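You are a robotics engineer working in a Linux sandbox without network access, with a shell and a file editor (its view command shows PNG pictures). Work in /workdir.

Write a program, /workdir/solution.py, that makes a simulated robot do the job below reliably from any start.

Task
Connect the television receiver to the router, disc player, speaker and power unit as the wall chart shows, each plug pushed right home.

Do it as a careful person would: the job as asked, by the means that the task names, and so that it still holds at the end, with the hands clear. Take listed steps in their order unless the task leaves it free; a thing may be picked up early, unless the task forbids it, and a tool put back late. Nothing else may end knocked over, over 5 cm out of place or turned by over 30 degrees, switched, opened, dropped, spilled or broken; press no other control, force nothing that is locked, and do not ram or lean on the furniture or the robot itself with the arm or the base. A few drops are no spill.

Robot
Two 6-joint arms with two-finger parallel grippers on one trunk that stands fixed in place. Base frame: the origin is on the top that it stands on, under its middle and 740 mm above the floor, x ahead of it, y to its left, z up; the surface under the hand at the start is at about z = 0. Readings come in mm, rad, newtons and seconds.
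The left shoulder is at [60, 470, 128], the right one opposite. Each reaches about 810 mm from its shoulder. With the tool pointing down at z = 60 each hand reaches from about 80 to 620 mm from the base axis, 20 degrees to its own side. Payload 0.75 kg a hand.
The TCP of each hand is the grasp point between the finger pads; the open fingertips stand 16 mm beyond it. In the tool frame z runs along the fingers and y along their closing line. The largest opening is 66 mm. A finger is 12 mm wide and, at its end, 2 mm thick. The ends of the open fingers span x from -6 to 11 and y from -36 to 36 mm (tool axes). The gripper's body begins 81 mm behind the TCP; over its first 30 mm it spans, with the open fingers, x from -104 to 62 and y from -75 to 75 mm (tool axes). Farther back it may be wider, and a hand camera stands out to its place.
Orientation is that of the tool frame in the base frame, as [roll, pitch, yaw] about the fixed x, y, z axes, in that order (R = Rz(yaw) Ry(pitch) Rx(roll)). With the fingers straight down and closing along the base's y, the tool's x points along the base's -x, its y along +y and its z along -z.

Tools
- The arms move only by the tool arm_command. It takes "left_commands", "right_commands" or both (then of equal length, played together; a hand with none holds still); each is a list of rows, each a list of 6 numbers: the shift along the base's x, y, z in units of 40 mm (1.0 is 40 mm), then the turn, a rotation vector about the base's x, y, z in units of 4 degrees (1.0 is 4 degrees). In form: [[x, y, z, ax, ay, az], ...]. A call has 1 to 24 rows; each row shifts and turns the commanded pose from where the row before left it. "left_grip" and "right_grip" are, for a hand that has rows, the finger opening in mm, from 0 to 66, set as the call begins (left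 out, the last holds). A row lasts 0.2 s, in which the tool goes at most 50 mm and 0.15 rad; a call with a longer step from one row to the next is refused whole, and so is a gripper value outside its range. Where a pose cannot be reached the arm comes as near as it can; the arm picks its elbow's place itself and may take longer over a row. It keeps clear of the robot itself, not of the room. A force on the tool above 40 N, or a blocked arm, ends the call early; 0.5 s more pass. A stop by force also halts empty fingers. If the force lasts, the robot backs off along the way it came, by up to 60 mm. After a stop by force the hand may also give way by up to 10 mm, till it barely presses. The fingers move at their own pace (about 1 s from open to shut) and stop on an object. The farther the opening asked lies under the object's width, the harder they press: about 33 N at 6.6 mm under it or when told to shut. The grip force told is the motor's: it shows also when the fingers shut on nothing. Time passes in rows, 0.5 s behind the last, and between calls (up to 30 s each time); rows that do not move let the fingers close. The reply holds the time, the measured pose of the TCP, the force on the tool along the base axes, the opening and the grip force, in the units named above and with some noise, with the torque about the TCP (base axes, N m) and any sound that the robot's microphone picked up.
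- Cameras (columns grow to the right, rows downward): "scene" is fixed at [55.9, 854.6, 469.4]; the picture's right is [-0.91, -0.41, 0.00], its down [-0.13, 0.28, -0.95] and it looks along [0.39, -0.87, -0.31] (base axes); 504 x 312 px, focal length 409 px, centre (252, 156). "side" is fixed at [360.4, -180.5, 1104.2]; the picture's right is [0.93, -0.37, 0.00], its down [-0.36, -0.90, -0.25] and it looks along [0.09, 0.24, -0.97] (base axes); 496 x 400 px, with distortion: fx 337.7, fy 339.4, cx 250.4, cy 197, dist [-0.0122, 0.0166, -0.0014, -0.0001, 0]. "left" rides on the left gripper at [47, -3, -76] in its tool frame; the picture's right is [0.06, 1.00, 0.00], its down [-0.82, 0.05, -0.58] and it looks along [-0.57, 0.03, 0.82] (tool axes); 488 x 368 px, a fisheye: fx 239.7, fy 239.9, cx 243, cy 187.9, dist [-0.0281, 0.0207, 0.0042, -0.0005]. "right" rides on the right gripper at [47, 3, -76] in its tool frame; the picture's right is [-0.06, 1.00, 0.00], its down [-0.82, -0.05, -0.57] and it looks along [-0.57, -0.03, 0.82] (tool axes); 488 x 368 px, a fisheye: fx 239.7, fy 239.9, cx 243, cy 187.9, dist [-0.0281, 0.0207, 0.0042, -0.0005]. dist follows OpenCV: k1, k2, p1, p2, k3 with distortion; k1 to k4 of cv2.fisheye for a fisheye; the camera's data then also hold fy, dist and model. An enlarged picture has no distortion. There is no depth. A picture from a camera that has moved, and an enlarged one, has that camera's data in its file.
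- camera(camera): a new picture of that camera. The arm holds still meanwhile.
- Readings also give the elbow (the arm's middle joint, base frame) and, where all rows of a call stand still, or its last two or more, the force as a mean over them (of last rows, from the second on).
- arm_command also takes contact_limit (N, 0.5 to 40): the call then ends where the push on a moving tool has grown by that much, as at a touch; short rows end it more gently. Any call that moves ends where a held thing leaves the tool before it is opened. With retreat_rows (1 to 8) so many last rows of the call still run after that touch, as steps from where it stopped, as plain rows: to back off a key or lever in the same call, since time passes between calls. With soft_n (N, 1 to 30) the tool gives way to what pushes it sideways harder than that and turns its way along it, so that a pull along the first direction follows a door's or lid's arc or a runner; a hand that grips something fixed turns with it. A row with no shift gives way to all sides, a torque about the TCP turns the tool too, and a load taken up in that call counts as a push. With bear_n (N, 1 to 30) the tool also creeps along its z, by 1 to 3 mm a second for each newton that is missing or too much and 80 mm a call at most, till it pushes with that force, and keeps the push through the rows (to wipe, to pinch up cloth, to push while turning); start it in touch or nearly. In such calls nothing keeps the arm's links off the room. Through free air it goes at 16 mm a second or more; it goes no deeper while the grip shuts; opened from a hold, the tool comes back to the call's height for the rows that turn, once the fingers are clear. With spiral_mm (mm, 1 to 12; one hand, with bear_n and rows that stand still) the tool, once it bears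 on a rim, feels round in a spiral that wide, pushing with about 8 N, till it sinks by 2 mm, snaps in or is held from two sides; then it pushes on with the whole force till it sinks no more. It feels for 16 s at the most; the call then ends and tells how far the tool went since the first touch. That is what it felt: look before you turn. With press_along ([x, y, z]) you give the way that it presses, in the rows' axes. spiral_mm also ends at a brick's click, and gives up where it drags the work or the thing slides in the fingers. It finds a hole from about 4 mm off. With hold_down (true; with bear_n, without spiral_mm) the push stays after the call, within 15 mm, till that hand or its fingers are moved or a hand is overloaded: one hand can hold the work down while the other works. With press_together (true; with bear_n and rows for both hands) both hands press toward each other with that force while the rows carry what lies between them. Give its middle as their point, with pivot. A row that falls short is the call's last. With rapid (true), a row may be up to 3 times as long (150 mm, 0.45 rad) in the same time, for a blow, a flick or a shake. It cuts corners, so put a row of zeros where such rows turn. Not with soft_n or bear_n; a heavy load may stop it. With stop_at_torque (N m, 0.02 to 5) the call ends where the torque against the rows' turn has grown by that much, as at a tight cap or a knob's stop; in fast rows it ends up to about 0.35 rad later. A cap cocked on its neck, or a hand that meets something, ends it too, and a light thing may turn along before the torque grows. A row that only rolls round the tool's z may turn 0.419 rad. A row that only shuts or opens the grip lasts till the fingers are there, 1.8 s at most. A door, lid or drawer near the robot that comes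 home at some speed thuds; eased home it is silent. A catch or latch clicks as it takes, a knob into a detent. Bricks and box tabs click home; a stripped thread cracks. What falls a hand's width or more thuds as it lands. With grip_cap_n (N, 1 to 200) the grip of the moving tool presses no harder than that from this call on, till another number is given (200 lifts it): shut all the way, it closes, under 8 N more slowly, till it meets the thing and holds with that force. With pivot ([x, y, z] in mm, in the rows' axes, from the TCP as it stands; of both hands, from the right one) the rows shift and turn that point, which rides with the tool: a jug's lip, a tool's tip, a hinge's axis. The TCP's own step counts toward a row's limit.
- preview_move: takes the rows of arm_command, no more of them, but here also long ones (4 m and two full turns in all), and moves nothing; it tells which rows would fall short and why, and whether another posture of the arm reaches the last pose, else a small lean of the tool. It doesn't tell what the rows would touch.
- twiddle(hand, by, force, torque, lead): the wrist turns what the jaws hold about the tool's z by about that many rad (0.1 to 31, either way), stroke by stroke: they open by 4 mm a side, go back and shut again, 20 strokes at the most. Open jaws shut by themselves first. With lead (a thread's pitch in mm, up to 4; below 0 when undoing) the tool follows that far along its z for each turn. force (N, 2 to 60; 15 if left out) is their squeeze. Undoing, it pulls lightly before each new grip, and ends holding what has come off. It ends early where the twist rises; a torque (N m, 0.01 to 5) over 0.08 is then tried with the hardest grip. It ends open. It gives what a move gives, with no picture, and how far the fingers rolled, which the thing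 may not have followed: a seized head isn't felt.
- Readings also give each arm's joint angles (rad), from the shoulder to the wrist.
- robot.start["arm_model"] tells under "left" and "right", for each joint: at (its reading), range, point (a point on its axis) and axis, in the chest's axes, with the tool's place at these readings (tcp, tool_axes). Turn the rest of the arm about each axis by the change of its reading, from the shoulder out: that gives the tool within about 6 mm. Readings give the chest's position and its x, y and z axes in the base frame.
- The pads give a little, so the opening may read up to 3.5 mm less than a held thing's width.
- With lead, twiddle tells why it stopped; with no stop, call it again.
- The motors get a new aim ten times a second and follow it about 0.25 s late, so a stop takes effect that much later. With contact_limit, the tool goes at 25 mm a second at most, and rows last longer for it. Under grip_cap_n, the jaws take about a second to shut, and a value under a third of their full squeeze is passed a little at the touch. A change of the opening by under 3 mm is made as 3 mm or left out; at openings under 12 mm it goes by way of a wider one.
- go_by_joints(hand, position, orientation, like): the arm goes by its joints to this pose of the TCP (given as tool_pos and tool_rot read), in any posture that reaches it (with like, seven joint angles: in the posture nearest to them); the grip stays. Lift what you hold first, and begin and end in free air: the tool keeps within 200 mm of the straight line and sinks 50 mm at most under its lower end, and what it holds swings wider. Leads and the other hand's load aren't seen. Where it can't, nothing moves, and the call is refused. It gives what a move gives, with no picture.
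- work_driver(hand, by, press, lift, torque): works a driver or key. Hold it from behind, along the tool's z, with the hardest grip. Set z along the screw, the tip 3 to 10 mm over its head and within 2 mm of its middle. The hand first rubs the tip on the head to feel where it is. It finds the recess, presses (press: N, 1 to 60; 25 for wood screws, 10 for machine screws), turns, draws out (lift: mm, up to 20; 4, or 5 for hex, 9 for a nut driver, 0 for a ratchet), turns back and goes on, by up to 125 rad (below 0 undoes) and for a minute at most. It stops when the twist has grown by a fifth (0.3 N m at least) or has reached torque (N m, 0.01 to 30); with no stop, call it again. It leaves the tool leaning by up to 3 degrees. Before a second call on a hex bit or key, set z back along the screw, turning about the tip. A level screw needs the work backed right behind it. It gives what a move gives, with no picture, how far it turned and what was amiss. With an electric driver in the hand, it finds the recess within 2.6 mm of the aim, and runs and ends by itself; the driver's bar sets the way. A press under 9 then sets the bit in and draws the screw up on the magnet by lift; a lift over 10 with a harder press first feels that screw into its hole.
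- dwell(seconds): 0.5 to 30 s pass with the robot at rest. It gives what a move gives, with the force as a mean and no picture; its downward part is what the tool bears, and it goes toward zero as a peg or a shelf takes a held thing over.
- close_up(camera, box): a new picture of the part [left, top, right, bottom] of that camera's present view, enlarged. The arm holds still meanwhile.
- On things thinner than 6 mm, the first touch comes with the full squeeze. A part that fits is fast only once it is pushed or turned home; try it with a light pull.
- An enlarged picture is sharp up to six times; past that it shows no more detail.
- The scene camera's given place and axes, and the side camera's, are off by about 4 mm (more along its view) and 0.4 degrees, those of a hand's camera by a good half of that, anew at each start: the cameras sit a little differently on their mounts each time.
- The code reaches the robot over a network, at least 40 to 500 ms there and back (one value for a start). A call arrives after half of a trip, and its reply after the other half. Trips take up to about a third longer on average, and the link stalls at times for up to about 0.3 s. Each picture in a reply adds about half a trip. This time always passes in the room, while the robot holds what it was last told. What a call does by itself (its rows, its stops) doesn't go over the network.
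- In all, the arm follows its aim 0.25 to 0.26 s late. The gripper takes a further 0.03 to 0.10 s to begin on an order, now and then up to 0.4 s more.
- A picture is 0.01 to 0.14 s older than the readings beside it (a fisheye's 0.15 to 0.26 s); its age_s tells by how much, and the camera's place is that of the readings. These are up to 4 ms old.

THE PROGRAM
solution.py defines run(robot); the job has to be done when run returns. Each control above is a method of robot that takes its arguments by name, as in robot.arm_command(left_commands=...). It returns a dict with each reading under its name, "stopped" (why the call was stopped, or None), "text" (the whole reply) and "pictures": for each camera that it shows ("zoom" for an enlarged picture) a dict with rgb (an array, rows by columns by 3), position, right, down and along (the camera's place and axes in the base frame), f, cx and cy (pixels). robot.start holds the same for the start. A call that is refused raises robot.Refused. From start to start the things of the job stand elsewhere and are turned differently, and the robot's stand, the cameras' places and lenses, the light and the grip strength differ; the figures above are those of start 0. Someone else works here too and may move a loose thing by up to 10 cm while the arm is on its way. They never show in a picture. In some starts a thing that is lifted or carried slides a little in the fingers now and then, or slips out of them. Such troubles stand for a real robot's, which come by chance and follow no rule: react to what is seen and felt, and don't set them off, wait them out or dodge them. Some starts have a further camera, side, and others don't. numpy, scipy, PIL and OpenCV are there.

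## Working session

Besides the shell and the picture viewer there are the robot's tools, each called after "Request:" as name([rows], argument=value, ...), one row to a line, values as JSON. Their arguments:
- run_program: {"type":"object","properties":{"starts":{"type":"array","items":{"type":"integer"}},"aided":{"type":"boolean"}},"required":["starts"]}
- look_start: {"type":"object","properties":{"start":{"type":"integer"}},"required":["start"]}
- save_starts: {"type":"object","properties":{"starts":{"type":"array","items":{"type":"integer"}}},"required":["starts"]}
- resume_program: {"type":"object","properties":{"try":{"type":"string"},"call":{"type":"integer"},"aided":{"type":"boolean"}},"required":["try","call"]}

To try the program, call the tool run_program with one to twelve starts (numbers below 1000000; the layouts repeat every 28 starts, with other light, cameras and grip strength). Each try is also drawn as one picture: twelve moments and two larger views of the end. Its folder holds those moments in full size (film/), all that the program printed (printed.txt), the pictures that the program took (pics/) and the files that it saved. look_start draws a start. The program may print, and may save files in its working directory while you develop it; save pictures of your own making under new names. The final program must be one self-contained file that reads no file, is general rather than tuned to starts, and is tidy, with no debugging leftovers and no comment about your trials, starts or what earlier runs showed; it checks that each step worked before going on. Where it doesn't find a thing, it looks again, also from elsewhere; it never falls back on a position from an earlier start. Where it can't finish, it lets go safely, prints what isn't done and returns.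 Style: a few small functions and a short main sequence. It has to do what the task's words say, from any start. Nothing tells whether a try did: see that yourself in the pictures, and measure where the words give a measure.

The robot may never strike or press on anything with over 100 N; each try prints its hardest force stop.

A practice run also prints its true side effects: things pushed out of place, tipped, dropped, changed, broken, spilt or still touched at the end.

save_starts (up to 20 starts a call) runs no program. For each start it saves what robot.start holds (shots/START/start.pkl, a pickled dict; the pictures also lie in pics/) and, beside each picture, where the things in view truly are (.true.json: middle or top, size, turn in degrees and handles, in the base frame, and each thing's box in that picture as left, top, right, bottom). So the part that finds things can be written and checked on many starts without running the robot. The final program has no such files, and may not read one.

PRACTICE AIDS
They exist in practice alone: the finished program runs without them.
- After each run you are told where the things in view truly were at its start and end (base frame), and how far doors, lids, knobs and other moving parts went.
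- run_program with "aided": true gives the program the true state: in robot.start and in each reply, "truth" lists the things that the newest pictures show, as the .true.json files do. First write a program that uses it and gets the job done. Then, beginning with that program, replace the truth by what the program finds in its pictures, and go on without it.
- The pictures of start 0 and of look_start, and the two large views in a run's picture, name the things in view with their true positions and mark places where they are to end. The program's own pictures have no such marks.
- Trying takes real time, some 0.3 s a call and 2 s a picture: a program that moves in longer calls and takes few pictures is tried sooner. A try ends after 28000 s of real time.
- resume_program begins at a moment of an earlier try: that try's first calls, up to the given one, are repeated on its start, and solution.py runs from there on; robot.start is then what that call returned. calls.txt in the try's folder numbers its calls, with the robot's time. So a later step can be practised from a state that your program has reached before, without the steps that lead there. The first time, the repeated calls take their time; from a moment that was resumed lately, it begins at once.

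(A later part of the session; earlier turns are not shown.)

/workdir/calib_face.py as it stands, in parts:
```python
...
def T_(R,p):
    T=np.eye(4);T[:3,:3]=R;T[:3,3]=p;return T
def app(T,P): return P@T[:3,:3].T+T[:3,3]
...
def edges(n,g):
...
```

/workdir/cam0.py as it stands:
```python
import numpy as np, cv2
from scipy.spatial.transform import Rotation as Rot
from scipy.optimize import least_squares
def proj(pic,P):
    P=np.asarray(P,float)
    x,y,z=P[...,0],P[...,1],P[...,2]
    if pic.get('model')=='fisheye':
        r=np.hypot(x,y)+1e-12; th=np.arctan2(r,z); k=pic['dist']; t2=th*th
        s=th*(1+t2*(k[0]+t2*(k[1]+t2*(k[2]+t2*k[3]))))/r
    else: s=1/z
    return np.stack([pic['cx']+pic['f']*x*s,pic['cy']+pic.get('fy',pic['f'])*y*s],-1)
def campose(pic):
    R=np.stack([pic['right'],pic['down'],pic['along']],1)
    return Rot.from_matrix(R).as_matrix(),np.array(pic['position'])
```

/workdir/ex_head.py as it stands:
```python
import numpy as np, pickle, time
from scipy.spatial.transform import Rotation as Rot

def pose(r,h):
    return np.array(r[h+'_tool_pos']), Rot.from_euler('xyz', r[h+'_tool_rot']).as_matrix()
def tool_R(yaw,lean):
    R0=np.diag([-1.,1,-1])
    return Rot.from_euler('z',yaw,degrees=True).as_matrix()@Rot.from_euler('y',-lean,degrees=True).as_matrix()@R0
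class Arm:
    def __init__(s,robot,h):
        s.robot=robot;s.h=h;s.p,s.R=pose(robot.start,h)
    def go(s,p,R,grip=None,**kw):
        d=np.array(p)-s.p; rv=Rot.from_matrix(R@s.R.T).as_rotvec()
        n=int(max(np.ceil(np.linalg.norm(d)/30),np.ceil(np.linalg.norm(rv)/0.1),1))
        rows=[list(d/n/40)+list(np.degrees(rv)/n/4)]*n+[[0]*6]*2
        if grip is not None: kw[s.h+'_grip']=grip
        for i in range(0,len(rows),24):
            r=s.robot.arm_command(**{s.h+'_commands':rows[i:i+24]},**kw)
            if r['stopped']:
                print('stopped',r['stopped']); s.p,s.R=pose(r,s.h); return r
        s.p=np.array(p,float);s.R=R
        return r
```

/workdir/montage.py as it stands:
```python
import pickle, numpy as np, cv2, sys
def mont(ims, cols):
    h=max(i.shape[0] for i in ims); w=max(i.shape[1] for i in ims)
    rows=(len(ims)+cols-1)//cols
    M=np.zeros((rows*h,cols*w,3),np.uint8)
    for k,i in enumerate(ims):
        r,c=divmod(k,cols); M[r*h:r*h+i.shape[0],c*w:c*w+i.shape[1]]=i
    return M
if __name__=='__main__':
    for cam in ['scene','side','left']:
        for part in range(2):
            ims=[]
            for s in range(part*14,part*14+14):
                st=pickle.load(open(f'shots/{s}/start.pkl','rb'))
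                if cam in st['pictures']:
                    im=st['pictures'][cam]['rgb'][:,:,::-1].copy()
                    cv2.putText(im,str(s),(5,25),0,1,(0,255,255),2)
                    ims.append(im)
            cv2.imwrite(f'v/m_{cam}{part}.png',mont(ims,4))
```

View /workdir/v/a.png

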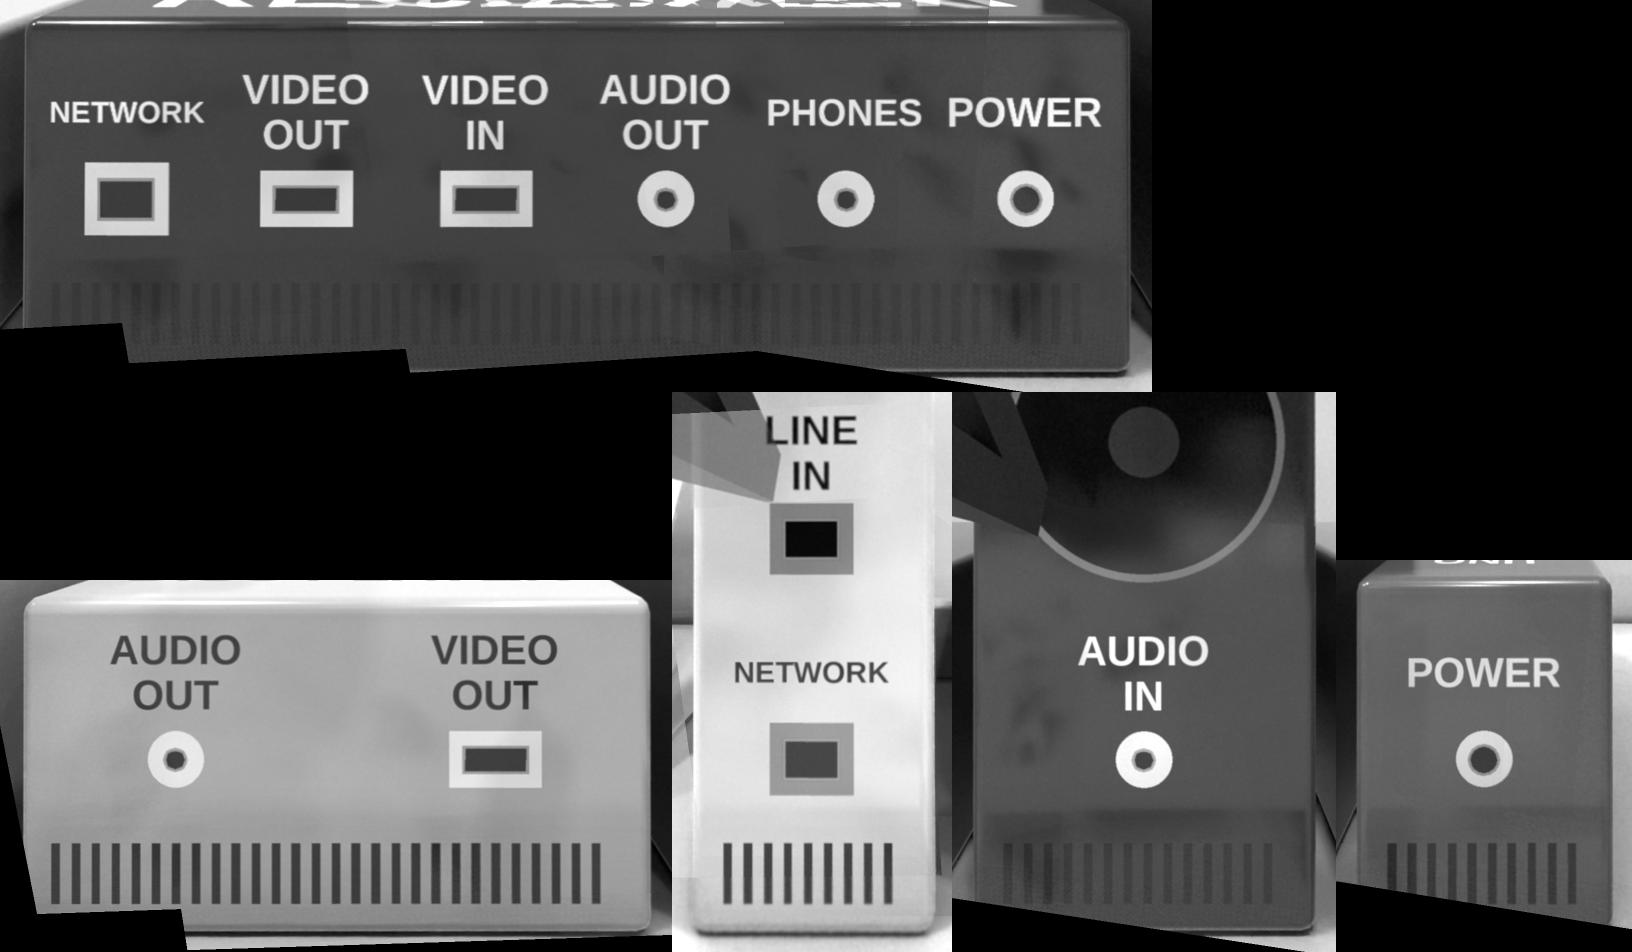

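```bash
cd /workdir; cat > calib_words.py <<'EOF'
import pickle,numpy as np,cv2,zlib,base64,textwrap
A=pickle.load(open('faceavg.pkl','rb'));S=8
dims={'receiver':(280,90),'disc':(160,85),'router':(62,160),'speaker':(88,170),'power':(66,90)}
def cell(n,y,z):
    W,H=dims[n]; im=A[n]
    M=np.float32([[1,0,(W/2+4-y-20)*S],[0,1,(H+4-z-5)*S]])
    c=cv2.warpAffine(np.nan_to_num(im,nan=1),M,(40*S,10*S),flags=cv2.INTER_LINEAR|cv2.WARP_INVERSE_MAP)
    if n in('disc','router'): c=-c
    lo,hi=np.percentile(c,40),np.percentile(c,96)
    return np.clip((c-lo)/(hi-lo),0,1)
dz=.15
W={'NETWORK':[('receiver',112.4,66+.27),('router',.1,66.14)],'VIDEO':[('receiver',67.4,72.27),('receiver',22.4,72.27),('disc',-39.9,72.1)],
'AUDIO':[('receiver',-22.55,72.27),('disc',40.06,72.1),('speaker',0,72.06)],'OUT':[('receiver',67.4,60.27),('receiver',-22.55,60.27),('disc',40.06,60.1),('disc',-39.9,60.1)],
'IN':[('receiver',22.4,60.27),('speaker',0,60.06)],'PHONES':[('receiver',-67.5,66.27)],'POWER':[('receiver',-112.45,66.27),('power',-.09,66.18)],'LINE':[('router',.1,127.25)]}
rows=[]
for w,l in W.items():
    c=np.mean([cell(*a) for a in l],0)
    if w=='LINE':
        c=cell('router',.1,127.25)
        W_,H_=dims['router']; im=A['router']
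        M=np.float32([[1,0,(W_/2+4-.1-20)*S],[0,1,(H_+4-127.25-5)*S]])
        c=cv2.warpAffine(np.nan_to_num(im,nan=1),M,(40*S,10*S),flags=cv2.INTER_LINEAR|cv2.WARP_INVERSE_MAP)
        c=np.clip((.95-c)/.75,0,1); c[:,:int(8.6*S)]=0; c[:,:int(12*S)]=(c[:,:int(12*S)]>.72)
    rows.append(cv2.resize(c.astype(np.float32),(160,40),interpolation=cv2.INTER_AREA)>.5)
B=np.vstack(rows)
s=base64.b85encode(zlib.compress(np.packbits(B.T).tobytes(),9)).decode(); print(len(s))
s2=base64.b85encode(zlib.compress(np.packbits(B).tobytes(),9)).decode(); print(len(s2))
s=base64.b64encode(zlib.compress(np.packbits(B.reshape(8,40,160).transpose(0,2,1)).tobytes(),9)).decode(); print(len(s))
open('words.txt','w').write('\n'.join(textwrap.wrap(s,96)))
cv2.imwrite('v/a.png',cv2.resize(np.hstack([B[:160],B[160:]]).astype(np.uint8)*255,None,fx=2,fy=2,interpolation=0))
EOF
python3 calib_words.py
cat > errs.py <<'EOF'
from calib_face import *
g,F=pickle.load(open('facefits2.pkl','rb'))
tr={'s1':(499,5),'s2':(449,-45),'s3':(499,5),'s4':(499,-95),'s6':(449,-45)}
for t,n,pics,T in F:
    if n in('router','power'): continue
    x0,y0=tr.get(t,(499,5)); Fm=T_(np.eye(3),[x0,y0+{'receiver':0,'disc':233,'speaker':-197}[n],0])
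    C=T_(*campose(pics[0])); Ct=Fm@np.linalg.inv(T)
    tcp=np.array([0,-5.4,89.2])
    print(t,n,C[:3,3],np.degrees(Rot.from_matrix(Ct[:3,:3]@C[:3,:3].T).as_rotvec()).round(1),(app(Ct,tcp)-app(C,tcp)).round(1))
EOF
python3 errs.py
```

```text
1937
1767
1704
recL receiver [359.7  77.6 117.4] [-2.  -2.9 -2.7] [ -6.4 -22.8   8.4]
recM receiver [358.3   5.6 114.5] [-2.2 -3.5 -2. ] [ -8.2 -21.3   9.7]
recR receiver [357.9 -68.6 117.4] [ 1.5  1.7 -4. ] [ 12.2 -16.9  -2.1]
disc disc [358.3 237.1 114.4] [-1.6 -2.2 -3.4] [ -4.4 -24.6   5.7]
spk speaker [ 356.4 -191.7  115.8] [ 1.7  0.6 -4.2] [ 11.5 -17.1  -0.3]
s0 receiver [323.7  91.2 130.5] [-1.   1.   0.4] [ 1.1  4.  -3. ]
s0 disc [324.6 237.3 126. ] [-0.7  1.4  0.6] [ 4.5  1.1 -1.8]
s0 receiver [324.4 -59.8 130.3] [-1.2 -0.4  2.1] [0.4 6.8 6.8]
s0 speaker [ 323.7 -191.   123.6] [-1.7 -1.3  2.7] [3.5 7.6 5.2]
s1 receiver [319.3  75.2 194. ] [ 0.9 -1.1  1.8] [ 3.3  1.8 -1.8]
s1 disc [323.7 235.  191.9] [ 1.2 -0.9  1.6] [ 2.6  1.8 -2.7]
s1 receiver [321.3 -63.8 187. ] [ 0.4  1.3 -2.3] [ 3.6 -3.3 -0.2]
s1 speaker [ 321.6 -190.6  194.2] [ 0.5  1.  -2.4] [ 1.9 -3.2 -1.9]
s2 receiver [270.6  25.5 198.5] [-0.6 -0.4 -0. ] [-2.  -4.6  0.8]
s2 disc [270.9 186.2 193.1] [-0.4 -0.2 -0.1] [-0.9 -4.9  0.5]
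s2 receiver [ 272.5 -113.4  197.2] [-0.2  1.4  2.3] [ 2.4  0.  -2.2]
s2 speaker [ 268.4 -238.8  193.1] [-0.2  0.5  2.1] [ 1.3  0.7 -3.1]
s3 receiver [320.5  76.5 192.8] [-0.1 -4.9  0.9] [  0.1 -10.6   3.2]
s3 disc [321.7 234.6 192.6] [ 0.9 -3.7  0.3] [ 3.3 -9.8  4. ]
s3 receiver [321.2 -65.1 188.3] [ 0.3  1.9 -3.4] [  6.  -10.   -5.8]
s3 speaker [ 320.3 -190.9  192.3] [ 0.8  2.2 -3.8] [ 6.2 -9.5 -5.5]
s4 receiver [322.6 -23.5 194.5] [-0.5  0.   1.7] [-2.8  3.3 -1.9]
s4 disc [321.7 136.6 189.7] [-0.5  0.5  2. ] [-2.2  2.8 -0.1]
s4 receiver [ 319.5 -165.7  197.8] [0.3 2.8 1. ] [ 0.9 -5.7  1.7]
s4 speaker [ 321.1 -290.9  191.1] [0.7 1.6 0.9] [-1.1 -4.5 -0.1]
s6 receiver [270.9  22.9 198.1] [ 0.4  1.1 -0.2] [ 0.9  3.1 -3.7]
s6 disc [268.4 187.8 193.9] [0.4 1.1 0.2] [-0.2  2.8 -3.6]
s6 receiver [ 271.6 -114.5  197.8] [-1.7 -2.4  0.9] [10.2 -1.4  0.7]
s6 speaker [ 270.9 -243.2  197.1] [-2.1 -1.2  1.3] [12.4 -2.2 -0.9]
```

View /workdir/v/a.png

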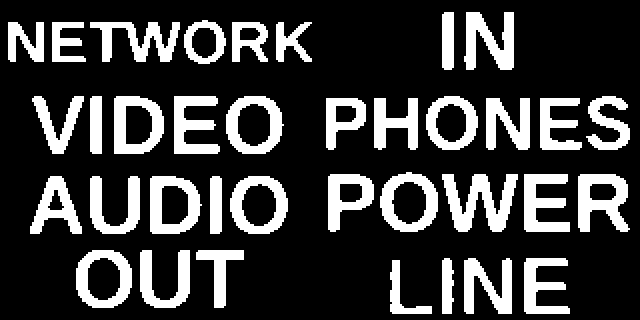

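```bash
cd /workdir; cat ex_head.py > solution.py; cat >> solution.py <<'EOF'
def run(robot):
    log={}
    A={h:Arm(robot,h) for h in ('left','right')}
    def shots(tag,h,boxes):
        log[tag]=[robot.camera(camera=h)]+[robot.close_up(camera=h,box=b) for b in boxes]
        pickle.dump(log,open('log.pkl','wb'))
    A['right'].go([300,-300,250],tool_R(0,0))
    def show(r,h): print(np.round(A[h].p,1),r[h+'_tool_pos'],r[h+'_ft_force'],r[h+'_opening'],r[h+'_grasp_force'],r['stopped'])
    for tag,h,c,yaw,w,sock,lean in [('net','left',(374,199),-2,14,(499,362),38),('vid','left',(351,252),8,20,(499,198),30),('aud','right',(441,-186),-34,12,(499,-192),38),('pow','right',(429,-72),-2,13,(499,-107),30)]:
        a=A[h]; R=tool_R(yaw,lean); d=np.array([np.cos(np.radians(yaw)),np.sin(np.radians(yaw)),0])
        p=np.array([*c,0])-d*12
        a.go(p+[0,0,120],R,grip=w+24)
        r=a.go(p+[0,0,50],R); show(r,h); shots(tag+'0',h,[[173,10,313,150]])
        r=a.go(p+[0,0,30],R); show(r,h); shots(tag+'1',h,[[173,50,313,190]])
        for z in (24,20,17,14,11):
            r=a.go(p+[0,0,z],R); show(r,h)
        shots(tag+'2',h,[[173,60,313,200]])
        r=a.go(p+[0,0,14],R,grip=0); r=a.go(p+[0,0,14],R); show(r,h)
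        shots(tag+'3',h,[[173,60,313,200]])
        r=a.go(p+[-20,0,54],R); show(r,h)
        shots(tag+'4',h,[[173,60,313,200]])
        r=a.go([sock[0]-60,sock[1],54],tool_R(0,lean)); show(r,h)
        shots(tag+'5',h,[[173,60,313,200],[123,0,363,240]])
        r=a.go(p+[0,0,54],R); r=a.go(p+[0,0,18],R); a.go(p+[0,0,18],R,grip=w+24); a.go(p+[0,0,120],R)
        if tag=='vid': a.go([300,300,250],tool_R(0,0))
EOF
```

```text
(no output)
```

Request:
run_program(starts=[1], aided=true)

```text
start 1: the program ran to its end; ended at 130 s after 118 calls; force stops 0; side effects: none; picture: runs/009_start1/film.png
truly, at the start (base frame, mm): network lead middle [256.0, 151.0, 3.0]; network plug middle [374.0, 199.0, 7.0], turned -92.0 degrees; network plug middle [370.0, 95.0, 7.0], turned -92.0 degrees; video lead middle [230.0, 287.0, 3.0]; video plug middle [336.0, 355.0, 6.0], turned -82.0 degrees; video plug middle [351.0, 252.0, 6.0], turned -82.0 degrees; audio lead middle [315.0, -164.0, 3.0]; audio plug middle [441.0, -186.0, 6.0], turned -124.0 degrees; audio plug middle [383.0, -272.0, 6.0], turned -124.0 degrees; power lead middle [316.0, -16.0, 3.0]; power plug middle [432.0, 33.0, 7.0], turned -92.0 degrees; power plug middle [429.0, -72.0, 7.0], turned -92.0 degrees; speaker middle [574.0, -192.0, 85.0], turned -90.0 degrees; disc player middle [574.0, 238.0, 43.0], turned -90.0 degrees; router middle [574.0, 362.0, 80.0], turned -90.0 degrees; receiver middle [574.0, 5.0, 45.0], turned -90.0 degrees
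truly, at the end (base frame, mm): network lead middle [259.0, 168.0, 3.0]; network plug middle [375.0, 198.0, 7.0], turned -99.0 degrees; network plug middle [371.0, 99.0, 7.0], turned -109.0 degrees; video lead middle [235.0, 275.0, 3.0]; video plug middle [339.0, 356.0, 6.0], turned -65.0 degrees; video plug middle [351.0, 251.0, 6.0], turned -77.0 degrees; audio lead middle [311.0, -171.0, 3.0]; audio plug middle [437.0, -192.0, 6.0], turned -123.0 degrees; audio plug middle [382.0, -273.0, 6.0], turned -118.0 degrees; power lead middle [316.0, -30.0, 3.0]; power plug middle [433.0, 32.0, 7.0], turned -81.0 degrees; power plug middle [428.0, -81.0, 7.0], turned -90.0 degrees; receiver middle [574.0, 5.0, 45.0], turned -90.0 degrees; speaker middle [574.0, -192.0, 85.0], turned -90.0 degrees; power unit middle [530.0, -284.0, 45.0], turned -90.0 degrees; copper-ended battery middle [340.0, 475.0, 13.0], turned -90.0 degrees
.1 None
[362.  199.4  11. ] [362.4, 200.4, 16.4] [-1.1, -0.2, 4.4] 38.2 0.0 None
[362.  199.4  14. ] [362.4, 200.9, 16.4] [2.4, -1.6, 1.5] 13.0 33.7 None
[342.  199.4  54. ] [341.0, 201.1, 50.0] [4.0, -4.3, -4.2] 13.0 32.7 None
[439. 362.  54.] [435.1, 363.6, 50.7] [-2.3, 0.8, -0.1] 13.0 32.9 None
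[339.1 250.3  50. ] [339.4, 250.6, 55.4] [0.2, -1.9, 3.4] 43.9 0.0 None
[339.1 250.3  30. ] [339.0, 251.7, 34.7] [0.2, -1.3, 3.3] 43.9 0.0 None
[339.1 250.3  24. ] [339.1, 251.4, 28.3] [0.4, -1.4, 2.4] 43.9 0.0 None
[339.1 250.3  20. ] [338.9, 251.7, 25.2] [0.8, -1.5, 4.4] 43.9 0.0 None
[339.1 250.3  17. ] [339.2, 251.3, 22.0] [0.4, -1.3, 3.1] 43.9 0.1 None
[339.1 250.3  14. ] [339.1, 251.4, 18.9] [0.5, -1.2, 2.6] 43.9 0.0 None
[339.1 250.3  11. ] [339.4, 250.8, 17.2] [-2.0, 1.6, 7.2] 43.6 0.0 None
[339.1 250.3  14. ] [338.5, 248.6, 17.1] [1.4, -3.0, 1.6] 18.7 33.1 None
[319.1 250.3  54. ] [320.5, 252.1, 53.3] [3.8, -5.5, -3.2] 18.7 33.2 None
[439. 198.  54.] [435.0, 203.0, 53.3] [-4.4, 4.9, 0.9] 18.7 32.3 None
[ 431.1 -179.3   50. ] [430.1, -181.6, 57.0] [0.5, 1.7, 2.3] 36.0 0.0 None
[ 431.1 -179.3   30. ] [430.3, -181.5, 35.9] [-0.5, -0.7, 2.6] 36.0 0.0 None
[ 431.1 -179.3   24. ] [430.0, -181.6, 30.9] [1.0, 1.0, 2.5] 36.0 0.1 None
[ 431.1 -179.3   20. ] [429.8, -181.6, 26.8] [0.7, 1.0, 2.1] 36.0 0.1 None
[ 431.1 -179.3   17. ] [429.7, -182.0, 23.6] [0.2, 1.2, 2.7] 36.0 0.1 None
[ 431.1 -179.3   14. ] [429.7, -182.0, 20.4] [-0.7, -0.1, 3.1] 36.0 0.0 None
[ 431.1 -179.3   11. ] [429.8, -181.8, 17.9] [0.1, 0.9, 2.5] 36.0 0.0 None
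[ 431.1 -179.3   14. ] [429.3, -182.6, 17.7] [-0.8, -1.4, 0.2] 10.8 33.1 None
[ 411.1 -179.3   54. ] [411.0, -181.1, 50.3] [4.4, 6.1, -2.2] 10.8 33.0 None
[ 439. -192.   54.] [436.7, -193.1, 51.8] [4.8, 5.2, -3.8] 10.8 33.0 None
[417.  -71.6  50. ] [417.4, -73.0, 56.6] [1.1, 1.9, 2.9] 35.6 0.1 None
[417.  -71.6  30. ] [416.4, -74.2, 36.2] [-0.1, 0.8, 2.7] 35.6 0.0 None
[417.  -71.6  24. ] [416.6, -73.8, 31.0] [0.4, 1.6, 1.7] 35.6 0.0 None
[417.  -71.6  20. ] [416.8, -74.0, 26.8] [0.7, 2.4, 2.1] 35.6 0.1 None
[417.  -71.6  17. ] [416.4, -74.4, 24.2] [-0.1, 2.2, 2.4] 35.6 0.1 None
[417.  -71.6  14. ] [416.6, -73.9, 20.1] [0.7, 2.1, 3.2] 35.6 0.1 None
[417.  -71.6  11. ] [416.7, -74.0, 19.0] [-1.5, -1.1, 5.9] 36.0 0.6 None
[417.  -71.6  14. ] [417.3, -76.3, 18.9] [-0.6, -0.3, 5.9] 11.9 33.2 None
[397.  -71.6  54. ] [395.4, -74.5, 47.2] [4.8, 8.2, -3.4] 11.9 33.0 None
[ 439. -107.   54.] [438.3, -112.9, 46.7] [5.8, 7.2, -2.7] 11.9 33.9 None
```

```bash
cd /workdir; rm v/a.png; cp $(ls -d runs/*_start1 | tail -1)/log.pkl held1.pkl; python3 -c "
import glob,cv2,pickle,numpy as np
from montage import mont
L=pickle.load(open('held1.pkl','rb'))
g=lambda im:cv2.resize((255*(im[::-1,::-1,::-1]/255.)**0.7).astype(np.uint8),(400,400),interpolation=cv2.INTER_AREA)
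ims=[]
for t in ['net','vid','aud','pow']:
    for k,i in (('2',1),('4',1),('5',1),('5',2)):
        ims.append(g(L[t+k][i]['pictures']['zoom']['rgb']))
cv2.imwrite('v/a.png',mont(ims,4))
"
```

```text
(no output)
```

View /workdir/v/a.png

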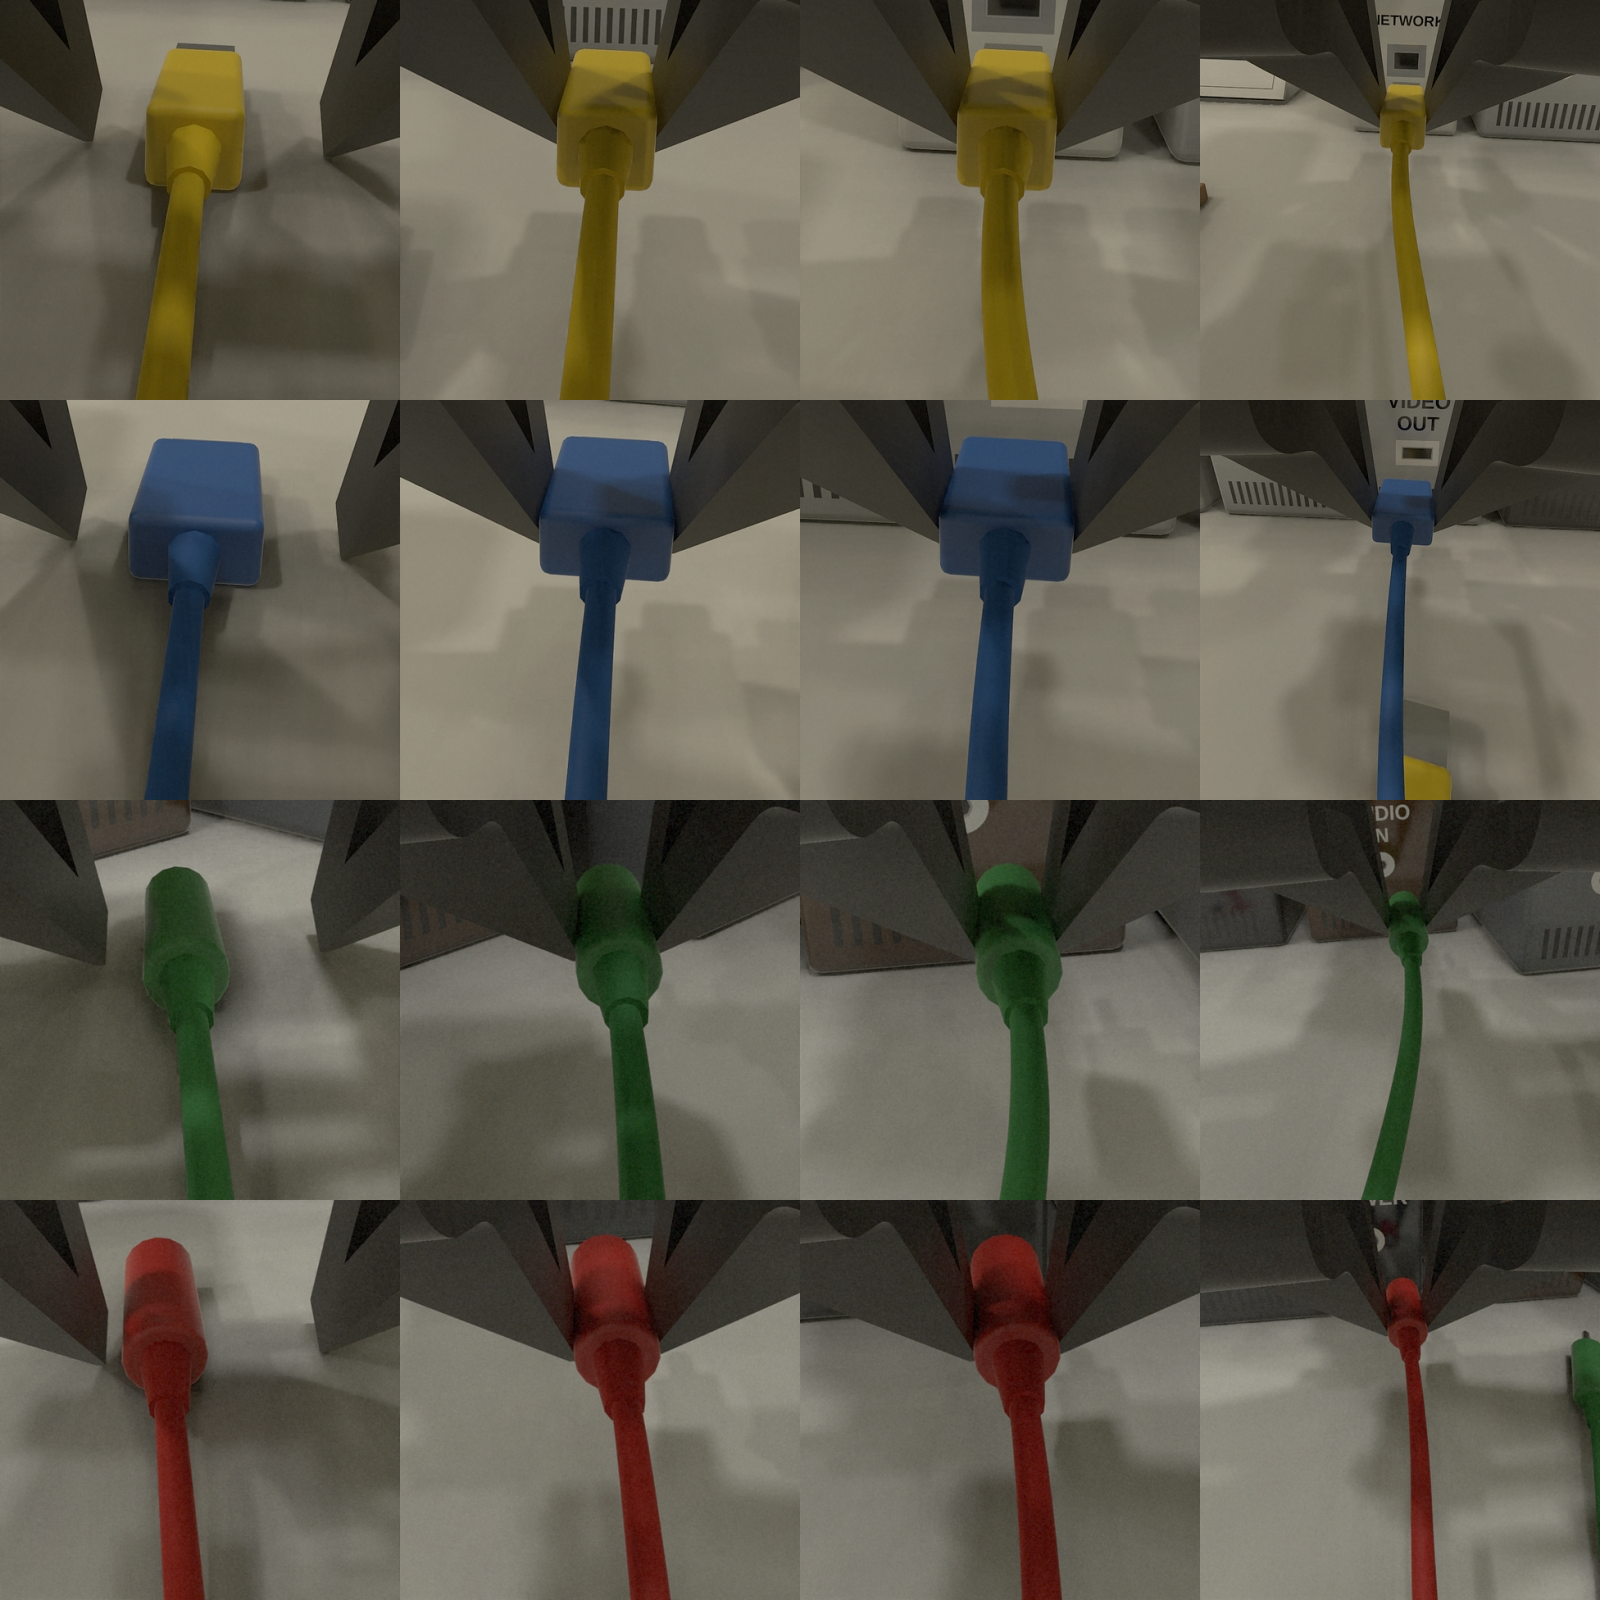

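```bash
cd /workdir; cat > kin0.py <<'EOF'
from calib_face import *
np.set_printoptions(suppress=True,linewidth=160)
J6=[0,1,3,4,5,6]
class Kin:
    def __init__(s,st,h):
        m=st['arm_model'][h]; s.h=h
        s.q0=np.array(m['at'])[J6]; s.ax=np.array(m['axis'])[J6]; s.ax/=np.linalg.norm(s.ax,axis=1,keepdims=True)
        c=np.array(st['chest position']); A=np.array(st['chest axes']).T
        s.base=T_(Rot.from_matrix(A).as_matrix(),c)
        s.pt=np.array(m['point'])[J6]
        s.T0=T_(Rot.from_matrix(np.array(m['tool_axes']).T).as_matrix(),m['tcp'])
    def fk(s,q,jac=False):
        T=s.base.copy(); ax=[];pt=[]
        for a,p,d in zip(s.ax,s.pt,q-s.q0):
            ax.append(T[:3,:3]@a); pt.append(app(T,p))
            R=cv2.Rodrigues(a*d)[0]; T=T@T_(R,p-R@p)
        T=T@s.T0
        if not jac: return T
        ax=np.array(ax); return T,np.vstack([np.cross(ax,T[:3,3]-np.array(pt)).T,ax.T])
    def ik(s,T,q):
        for i in range(8):
            A,J=s.fk(q,True); q=q+np.linalg.solve(J,diff(A,T))
        return q
def diff(A,B): return np.r_[B[:3,3]-A[:3,3],Rot.from_matrix(B[:3,:3]@A[:3,:3].T).as_rotvec()]
def rpose(r,h): return T_(Rot.from_euler('xyz',r[h+'_tool_rot']).as_matrix(),r[h+'_tool_pos'])
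def rq(r,h): return np.array(r[h+'_joint angles'])[J6]
if __name__=='__main__':
    st=pickle.load(open('shots/3/start.pkl','rb')); L=pickle.load(open('survey3.pkl','rb'))
    for h in('left','right'):
        K=Kin(st,h); print(st['chest position'],st['chest axes'])
        for t,l in L.items():
            r=l[0]
            if h in r['pictures']:
                d=diff(K.fk(rq(r,h)),rpose(r,h)); C=np.linalg.inv(rpose(r,h))@T_(*campose(r['pictures'][h]))
                print(t,d[:3].round(1),(d[3:]*1000).round(1),rq(r,h),r['chest position'],C[:3,3].round(1),Rot.from_matrix(C[:3,:3]).as_rotvec().round(3))
EOF
python3 kin0.py
```

```text
[-0.1, -0.3, 128.1] [[1.0, 0.0004, 0.0], [-0.0004, 1.0, 0.0], [0.0, 0.0, 1.0]]Traceback (most recent call last):
  File "/workdir/kin0.py", line 34, in <module>
    d=diff(K.fk(rq(r,h)),rpose(r,h)); C=np.linalg.inv(rpose(r,h))@T_(*campose(r['pictures'][h]))
                ~~^^^^^
  File "/workdir/kin0.py", line 26, in rq
    def rq(r,h): return np.array(r[h+'_joint angles'])[J6]
                                 ~^^^^^^^^^^^^^^^^^^^
KeyError: 'left_joint angles'
```

```bash
cd /workdir; python3 - <<'EOF'
from kin0 import *
st=pickle.load(open('shots/3/start.pkl','rb'));L=pickle.load(open('survey3.pkl','rb'))
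print(list(L['recL'][0]),L['recL'][0]['text']); print(list(L['recL'][1]))
for s in (3,1):
  st=pickle.load(open(f'shots/{s}/start.pkl','rb'))
  L=pickle.load(open(f'runs/006_start{s}/log.pkl','rb'))
  for i,r in enumerate(L):
    if 'left_joint angles' in r:
        h=list(L[i+1]['pictures'])[0]; K=Kin(st,h)
        d=diff(K.fk(rq(r,h)),rpose(r,h)); C=np.linalg.inv(rpose(r,h))@T_(*campose(L[i+1]['pictures'][h]))
        print(h,d[:3].round(1),(d[3:]*1000).round(1),rq(r,h),r['chest position'],C[:3,3].round(1),Rot.from_matrix(C[:3,:3]).as_rotvec().round(3))
EOF
```

```text
['stopped', 'text', 'taken', 'truth', 'pictures'] taken
['stopped', 'text', '3.02 times; it has an f, cx and cy of its own', 'truth', 'pictures']
left [ 0.   0.7 -0.2] [ 2.6 -0.6 -1. ] [ 1.011  0.382  1.389 -0.443  1.143  1.147] [-0.1, -0.3, 128.1] [ 46.5  -3.4 -75.6] [-0.488 -0.461  1.459]
left [0.2 0.  0.4] [ 0.1 -1.2 -1.5] [ 0.757 -0.005  1.932 -0.419  0.902  0.962] [-0.1, -0.3, 128.1] [ 47.   -3.3 -76. ] [-0.489 -0.461  1.46 ]
left [0.6 0.2 0.5] [ 1.1 -1.8 -0.9] [ 0.403 -0.237  2.173 -0.251  0.775  0.538] [-0.1, -0.3, 128.1] [ 46.9  -3.1 -75.9] [-0.489 -0.462  1.459]
left [0.2 0.3 0.2] [ 1.   0.5 -1.8] [ 0.771 -0.094  1.775  0.     1.457  0.768] [-0.1, -0.3, 128.1] [ 46.8  -3.2 -76. ] [-0.489 -0.461  1.459]
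right [-0.2  0.2 -0.2] [-0.1  0.  -0.4] [ 1.023  0.426  1.332 -0.447  1.164  1.15 ] [-0.1, -0.3, 128.1] [ 47.5   2.3 -75.3] [-0.469 -0.498  1.575]
right [-0.1  1.  -0.1] [ 1.2 -0.4  1.3] [ 0.846  0.089  1.812 -0.44   0.958  1.044] [-0.1, -0.3, 128.1] [ 47.3   2.4 -75.7] [-0.468 -0.497  1.575]
right [ 0.2 -0.2 -0.3] [ 0.5  0.9 -2.2] [ 0.653 -0.11   2.039 -0.377  0.853  0.846] [-0.1, -0.3, 128.1] [ 47.5   2.5 -75.6] [-0.468 -0.498  1.575]
right [0.4 0.6 0.1] [-0.3 -0.1 -2.1] [0.857 0.005 1.648 0.003 1.482 0.855] [-0.1, -0.3, 128.1] [ 47.4   2.2 -75.4] [-0.47  -0.497  1.575]
left [ 0.1 -0.2 -0.1] [-0.6 -0.2 -0.8] [ 1.019  0.382  1.386 -0.457  1.15   1.157] [0.1, 0.0, 128.2] [ 46.4  -3.  -75.5] [-0.49  -0.461  1.46 ]
left [ 0.1  0.1 -0.2] [ 0.1  0.5 -1. ] [ 0.756 -0.002  1.93  -0.428  0.899  0.97 ] [0.1, 0.0, 128.2] [ 46.9  -3.  -76. ] [-0.49  -0.463  1.46 ]
left [ 0.1 -0.4 -0.1] [-0.1 -0.3 -1. ] [ 0.407 -0.241  2.18  -0.265  0.77   0.555] [0.1, 0.0, 128.2] [ 46.5  -2.9 -75.6] [-0.489 -0.462  1.46 ]
left [-0.2 -0.4 -0.6] [ 1.1  1.1 -0.9] [ 0.773 -0.098  1.773 -0.007  1.466  0.775] [0.1, 0.0, 128.2] [ 46.7  -2.9 -76.2] [-0.488 -0.463  1.461]
right [-0.2  0.1 -0.4] [-0.2 -0.9  0.9] [ 1.026  0.433  1.326 -0.45   1.171  1.15 ] [0.1, 0.0, 128.2] [ 47.    2.4 -75.5] [-0.467 -0.499  1.576]
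right [-0.3 -0.1 -0. ] [ 1.3 -0.2 -0.9] [ 0.845  0.091  1.803 -0.436  0.965  1.038] [0.1, 0.0, 128.2] [ 47.1   2.8 -75.4] [-0.468 -0.499  1.575]
right [ 0.1 -0.1 -0. ] [ 1.  -0.9 -0.7] [ 0.648 -0.108  2.039 -0.375  0.853  0.84 ] [0.1, 0.0, 128.2] [ 47.    2.6 -75.6] [-0.468 -0.499  1.575]
right [-0.2 -0.1 -0.2] [-0.5 -0.4  1. ] [0.86  0.007 1.642 0.002 1.489 0.862] [0.1, 0.0, 128.2] [ 46.9   2.5 -75.5] [-0.468 -0.499  1.576]
```

```bash
cd /workdir; mkdir -p src; cat > src/a_geometry.py <<'EOF'
# ---------------------------------------------------------------- geometry

def frame(rot=np.eye(3), pos=(0, 0, 0)):
    pose = np.eye(4)
    pose[:3, :3], pose[:3, 3] = rot, pos
    return pose


def shift(x=0.0, y=0.0, z=0.0):
    return frame(pos=(x, y, z))


def turn(axis, degrees):
    return frame(Rotation.from_euler(axis, degrees, degrees=True).as_matrix())


def twist(step):
    """Pose made of a shift (mm) and a rotation vector (rad)."""
    return frame(cv2.Rodrigues(np.array(step[3:6], float))[0], step[:3])


def apply(pose, points):
    return np.asarray(points, float) @ pose[:3, :3].T + pose[:3, 3]


def gap(start, end):
    """Shift and rotation vector, in the outer axes, that lead from one pose to another."""
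    spin = Rotation.from_matrix(end[:3, :3] @ start[:3, :3].T).as_rotvec()
    return np.r_[end[:3, 3] - start[:3, 3], spin]


def heading(pose):
    return np.degrees(np.arctan2(pose[1, 0], pose[0, 0]))


class View:
    """A picture with its camera model; points are given in the camera's frame."""

    def __init__(self, picture):
        self.lens = picture
        self.rgb = cv2.GaussianBlur(picture["rgb"].astype(np.float32), (0, 0), 0.7)
        self.grey = self.rgb.mean(2)
        axes = np.stack([picture["right"], picture["down"], picture["along"]], 1)
        self.pose = frame(Rotation.from_matrix(axes).as_matrix(), picture["position"])

    def project(self, points):
        lens = self.lens
        x, y, z = np.moveaxis(points, -1, 0)
        if lens.get("model") == "fisheye":
            radius = np.hypot(x, y) + 1e-9
            angle = np.arctan2(radius, z)
            scale = angle * np.polyval([*lens["dist"][::-1], 1], angle ** 2) / radius
        else:
            scale = 1 / np.maximum(z, 1.0)
        return np.stack([lens["cx"] - 0.5 + lens["f"] * x * scale,
                         lens["cy"] - 0.5 + lens.get("fy", lens["f"]) * y * scale], -1)

    def sample(self, image, points):
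        """The image's values where a 2-d array of points shows; NaN outside the picture."""
        pixels = np.clip(self.project(points), -9, 9999).astype(np.float32)
        return cv2.remap(image, pixels, None, cv2.INTER_LINEAR, borderValue=(np.nan,) * 3)

EOF
python3 - <<'EOF'
w=open('/workdir/words.txt').read()
open('/workdir/src/b_faces.py','w').write('''# ---------------------------------------------------------------- the fronts of the devices

# A front's frame: origin at the middle of its lower edge, x into the device, y left, z up.
# Each device: width, height, grey levels (case, print, rim, vents), sockets (label, kind, y, z).
DEVICES = {
    "receiver": (280, 90, (0.27, 0.9, 0.88, 0.23), [
        ("NETWORK", "network", 112.5, 44), ("VIDEO OUT", "video", 67.5, 44),
        ("VIDEO IN", "video", 22.5, 44), ("AUDIO OUT", "audio", -22.5, 44),
        ("PHONES", "audio", -67.5, 44), ("POWER", "power", -112.5, 44)]),
    "disc player": (160, 85, (0.65, 0.28, 0.88, 0.25), [
        ("AUDIO OUT", "audio", 40, 44), ("VIDEO OUT", "video", -40, 44)]),
    "speaker": (88, 170, (0.32, 0.95, 0.95, 0.26), [("AUDIO IN", "audio", 0, 44)]),
    "router": (62, 160, (0.9, 0.3, 0.6, 0.27), [
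        ("NETWORK", "network", 0, 44), ("LINE IN", "network", 0, 99)]),
    "power unit": (66, 90, (0.4, 0.85, 0.88, 0.25), [("POWER", "power", 0, 44)]),
}
SOCKET_SHAPES = {"network": ((21, 18), (13, 9)), "video": ((23, 14), (15.4, 5.8)),
                 "audio": (7, 2.3), "power": (7, 3.3)}       # rim and hole: size, or radius
WORDS = ("NETWORK", "VIDEO", "AUDIO", "OUT", "IN", "PHONES", "POWER", "LINE")
LETTERING = """
'''+w+'''
"""   # the words as printed on the devices: 40 x 10 mm each, one bit for each quarter millimetre

''')
EOF
cat >> src/b_faces.py <<'EOF'

def word_picture(word):
    bits = np.unpackbits(np.frombuffer(zlib.decompress(base64.b64decode(LETTERING)), np.uint8))
    return bits.reshape(len(WORDS), 160, 40)[WORDS.index(word)].T.astype(np.float32)


class Front:
    """What the front of a device looks like: a drawing, and points on the drawing's edges."""
    SCALE = 8       # pixels of the drawing to the millimetre

    def __init__(self, name):
        self.width, self.height, greys, self.sockets = DEVICES[name]
        self.drawing = self._draw(*greys)
        self.points, self.normals, self.contrast = self._edges()

    def _draw(self, case, ink, rim, vent):
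        scale = self.SCALE
        image = np.full((self.height * scale, self.width * scale), case, np.float32)

        def paint(y, z, shape, grey):
            ys = self.width / 2 - (np.arange(image.shape[1]) + 0.5) / scale - y
            zs = self.height - (np.arange(image.shape[0]) + 0.5) / scale - z
            if np.isscalar(shape):
                image[np.hypot(ys[None], zs[:, None]) < shape] = grey
            else:
                image[np.ix_(abs(zs) < shape[1] / 2, abs(ys) < shape[0] / 2)] = grey

        for y in np.arange(self.width / 2 - 10, 10 - self.width / 2, -5):
            paint(y, 15.5, (2, 15), vent)
        for label, kind, y, z in self.sockets:
            paint(y, z, SOCKET_SHAPES[kind][0], rim)
            paint(y, z, SOCKET_SHAPES[kind][1], 0.25)
            words = label.split()
            for word, rise in zip(words, (22,) if len(words) == 1 else (28, 16)):
                letters = cv2.resize(word_picture(word), (40 * scale, 10 * scale))
                top = round((self.height - z - rise - 5) * scale)
                left = round((self.width / 2 - y - 20) * scale)
                image[top:top + 10 * scale, left:left + 40 * scale] += (ink - case) * letters
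        return image

    def _edges(self):
        smooth = cv2.GaussianBlur(self.drawing, (0, 0), 1.5)
        down, right = np.gradient(smooth)
        slope = np.hypot(down, right)
        ridge = cv2.Canny((right * 3e4).astype(np.int16), (down * 3e4).astype(np.int16),
                          150, 200, L2gradient=True)
        rows, cols = np.nonzero(ridge)
        cells = np.stack([rows, cols], 1) // round(1.25 * self.SCALE)
        rows, cols = (a[np.unique(cells, axis=0, return_index=True)[1]] for a in (rows, cols))
        way = np.stack([right[rows, cols], down[rows, cols]], 1) / slope[rows, cols, None]
        spots = np.stack([cols, rows], 1)[:, None] + way[:, None] * np.arange(-3, 4)[:, None]
        profile = cv2.remap(smooth, spots.astype(np.float32), None, cv2.INTER_LINEAR)
        offset, contrast = steepest(profile)
        u, v = (np.stack([cols, rows], 1) + way * offset[:, None] + 0.5).T / self.SCALE
        good = np.isfinite(u)
        points = np.stack([0 * u, self.width / 2 - u, self.height - v], 1)
        normals = np.stack([0 * u, -way[:, 0], -way[:, 1]], 1)
        return points[good], normals[good], 4 * contrast[good]


def steepest(profiles):
    """Where each row rises most, counted from its middle, and by how much; NaN if at an end."""
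    rise = np.nan_to_num(profiles[:, 2:] - profiles[:, :-2]) / 2
    peak = rise.argmax(1)
    inner = np.clip(peak, 1, rise.shape[1] - 2)
    a, b, c = (rise[np.arange(len(rise)), inner + k] for k in (-1, 0, 1))
    offset = inner + 0.5 * (a - c) / np.minimum(a - 2 * b + c, -1e-9) - (rise.shape[1] - 1) / 2
    good = (peak == inner) & np.isfinite(profiles).all(1) & (b > 0)
    return np.where(good, offset, np.nan), b

EOF
cat > src/head.py <<'EOF'
import base64
import zlib

import cv2
import numpy as np
from numpy.linalg import inv, norm
from scipy.spatial.transform import Rotation


EOF
cat src/head.py src/a_geometry.py src/b_faces.py > lib0.py; python3 - <<'EOF'
import sys,time; sys.path.insert(0,'/workdir')
from lib0 import *
t=time.time(); F={n:Front(n) for n in DEVICES}; print(time.time()-t,{n:len(f.points) for n,f in F.items()})
EOF
cat ex_head.py > solution.py; cat >> solution.py <<'EOF'
import cv2
J6=[0,1,3,4,5,6]
def T_(R,p):
    T=np.eye(4);T[:3,:3]=R;T[:3,3]=p;return T
def app(T,P): return P@T[:3,:3].T+T[:3,3]
EOF
sed -n '/^class Kin/,/^def rq/p' kin0.py >> solution.py; cat >> solution.py <<'EOF'
def run(robot):
    log=[]; rng=np.random.default_rng(0)
    tr=robot.start['truth']; tr=tr['things'] if isinstance(tr,dict) else tr
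    d=[t for t in tr if t['name']=='disc player'][0]['centre']
    x0,y0=d[0]-75,d[1]-233
    A={h:Arm(robot,h) for h in ('left','right')}
    A['right'].go([300,-300,250],tool_R(0,0))
    for h,sg in (('left',1),('right',-1)):
        a=A[h]; K=Kin(robot.start,h)
        def go(tag,p,R,pic=True,**kw):
            r=a.go(p,R,**kw); r.pop('truth',None)
            z=robot.close_up(camera=h,box=[133,0,353,220])['pictures']['zoom'] if pic else None
            log.append((h,tag,T_(a.R,a.p),r,z)); return r
        # wide poses
        for k in range(14):
            y=sg*rng.uniform(0,250); yaw=rng.uniform(-25,25)+sg*y*sg*-.03; lean=rng.uniform(10,55); z=rng.uniform(70,150)
            dist=(z+40)*np.tan(np.radians(lean+15))*.7
            go('wide',[x0-np.clip(dist,70 if lean>30 else 110,200),y0+y,z],tool_R(yaw,lean))
        # joint steps
        p=np.array([x0-50,y0+sg*60,80]); R=tool_R(0,38); r=go('base',p,R); q=K.ik(T_(R,p),rq(r,h))
        for j in range(6):
            amp=[.012,.012,.02,.05,.04,.06][j]
            for s in (1,2,1.5,1,.5,0,-.5,-1,-2,-1,0):
                qq=q.copy(); qq[j]+=amp*s; T=K.fk(qq); go(f'j{j}',T[:3,3],T[:3,:3])
        # push on the receiver's front with shut fingers
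        p=np.array([x0-35,y0+sg*45,70]); go('base',p,R,grip=0)
        for s in (0,10,20,25,30,35,40,45,50,55,45,35,25,15,0):
            r=go('push',p+[s,0,0],R); print(h,s,np.round(np.array(r[h+'_tool_pos'])-p,1),r[h+'_tool_rot'],r[h+'_ft_force'],r[h+'_wrist_torque'])
            if r[h+'_ft_force'][0]<-28: break
        go('base',p,R,grip=66)
        a.go([300,sg*300,250],tool_R(0,0))
    pickle.dump((robot.start,x0,y0,log),open('log.pkl','wb'))
EOF
```

```text
0.28264856338500977 {'receiver': 2909, 'disc player': 1307, 'speaker': 596, 'router': 698, 'power unit': 499}
```

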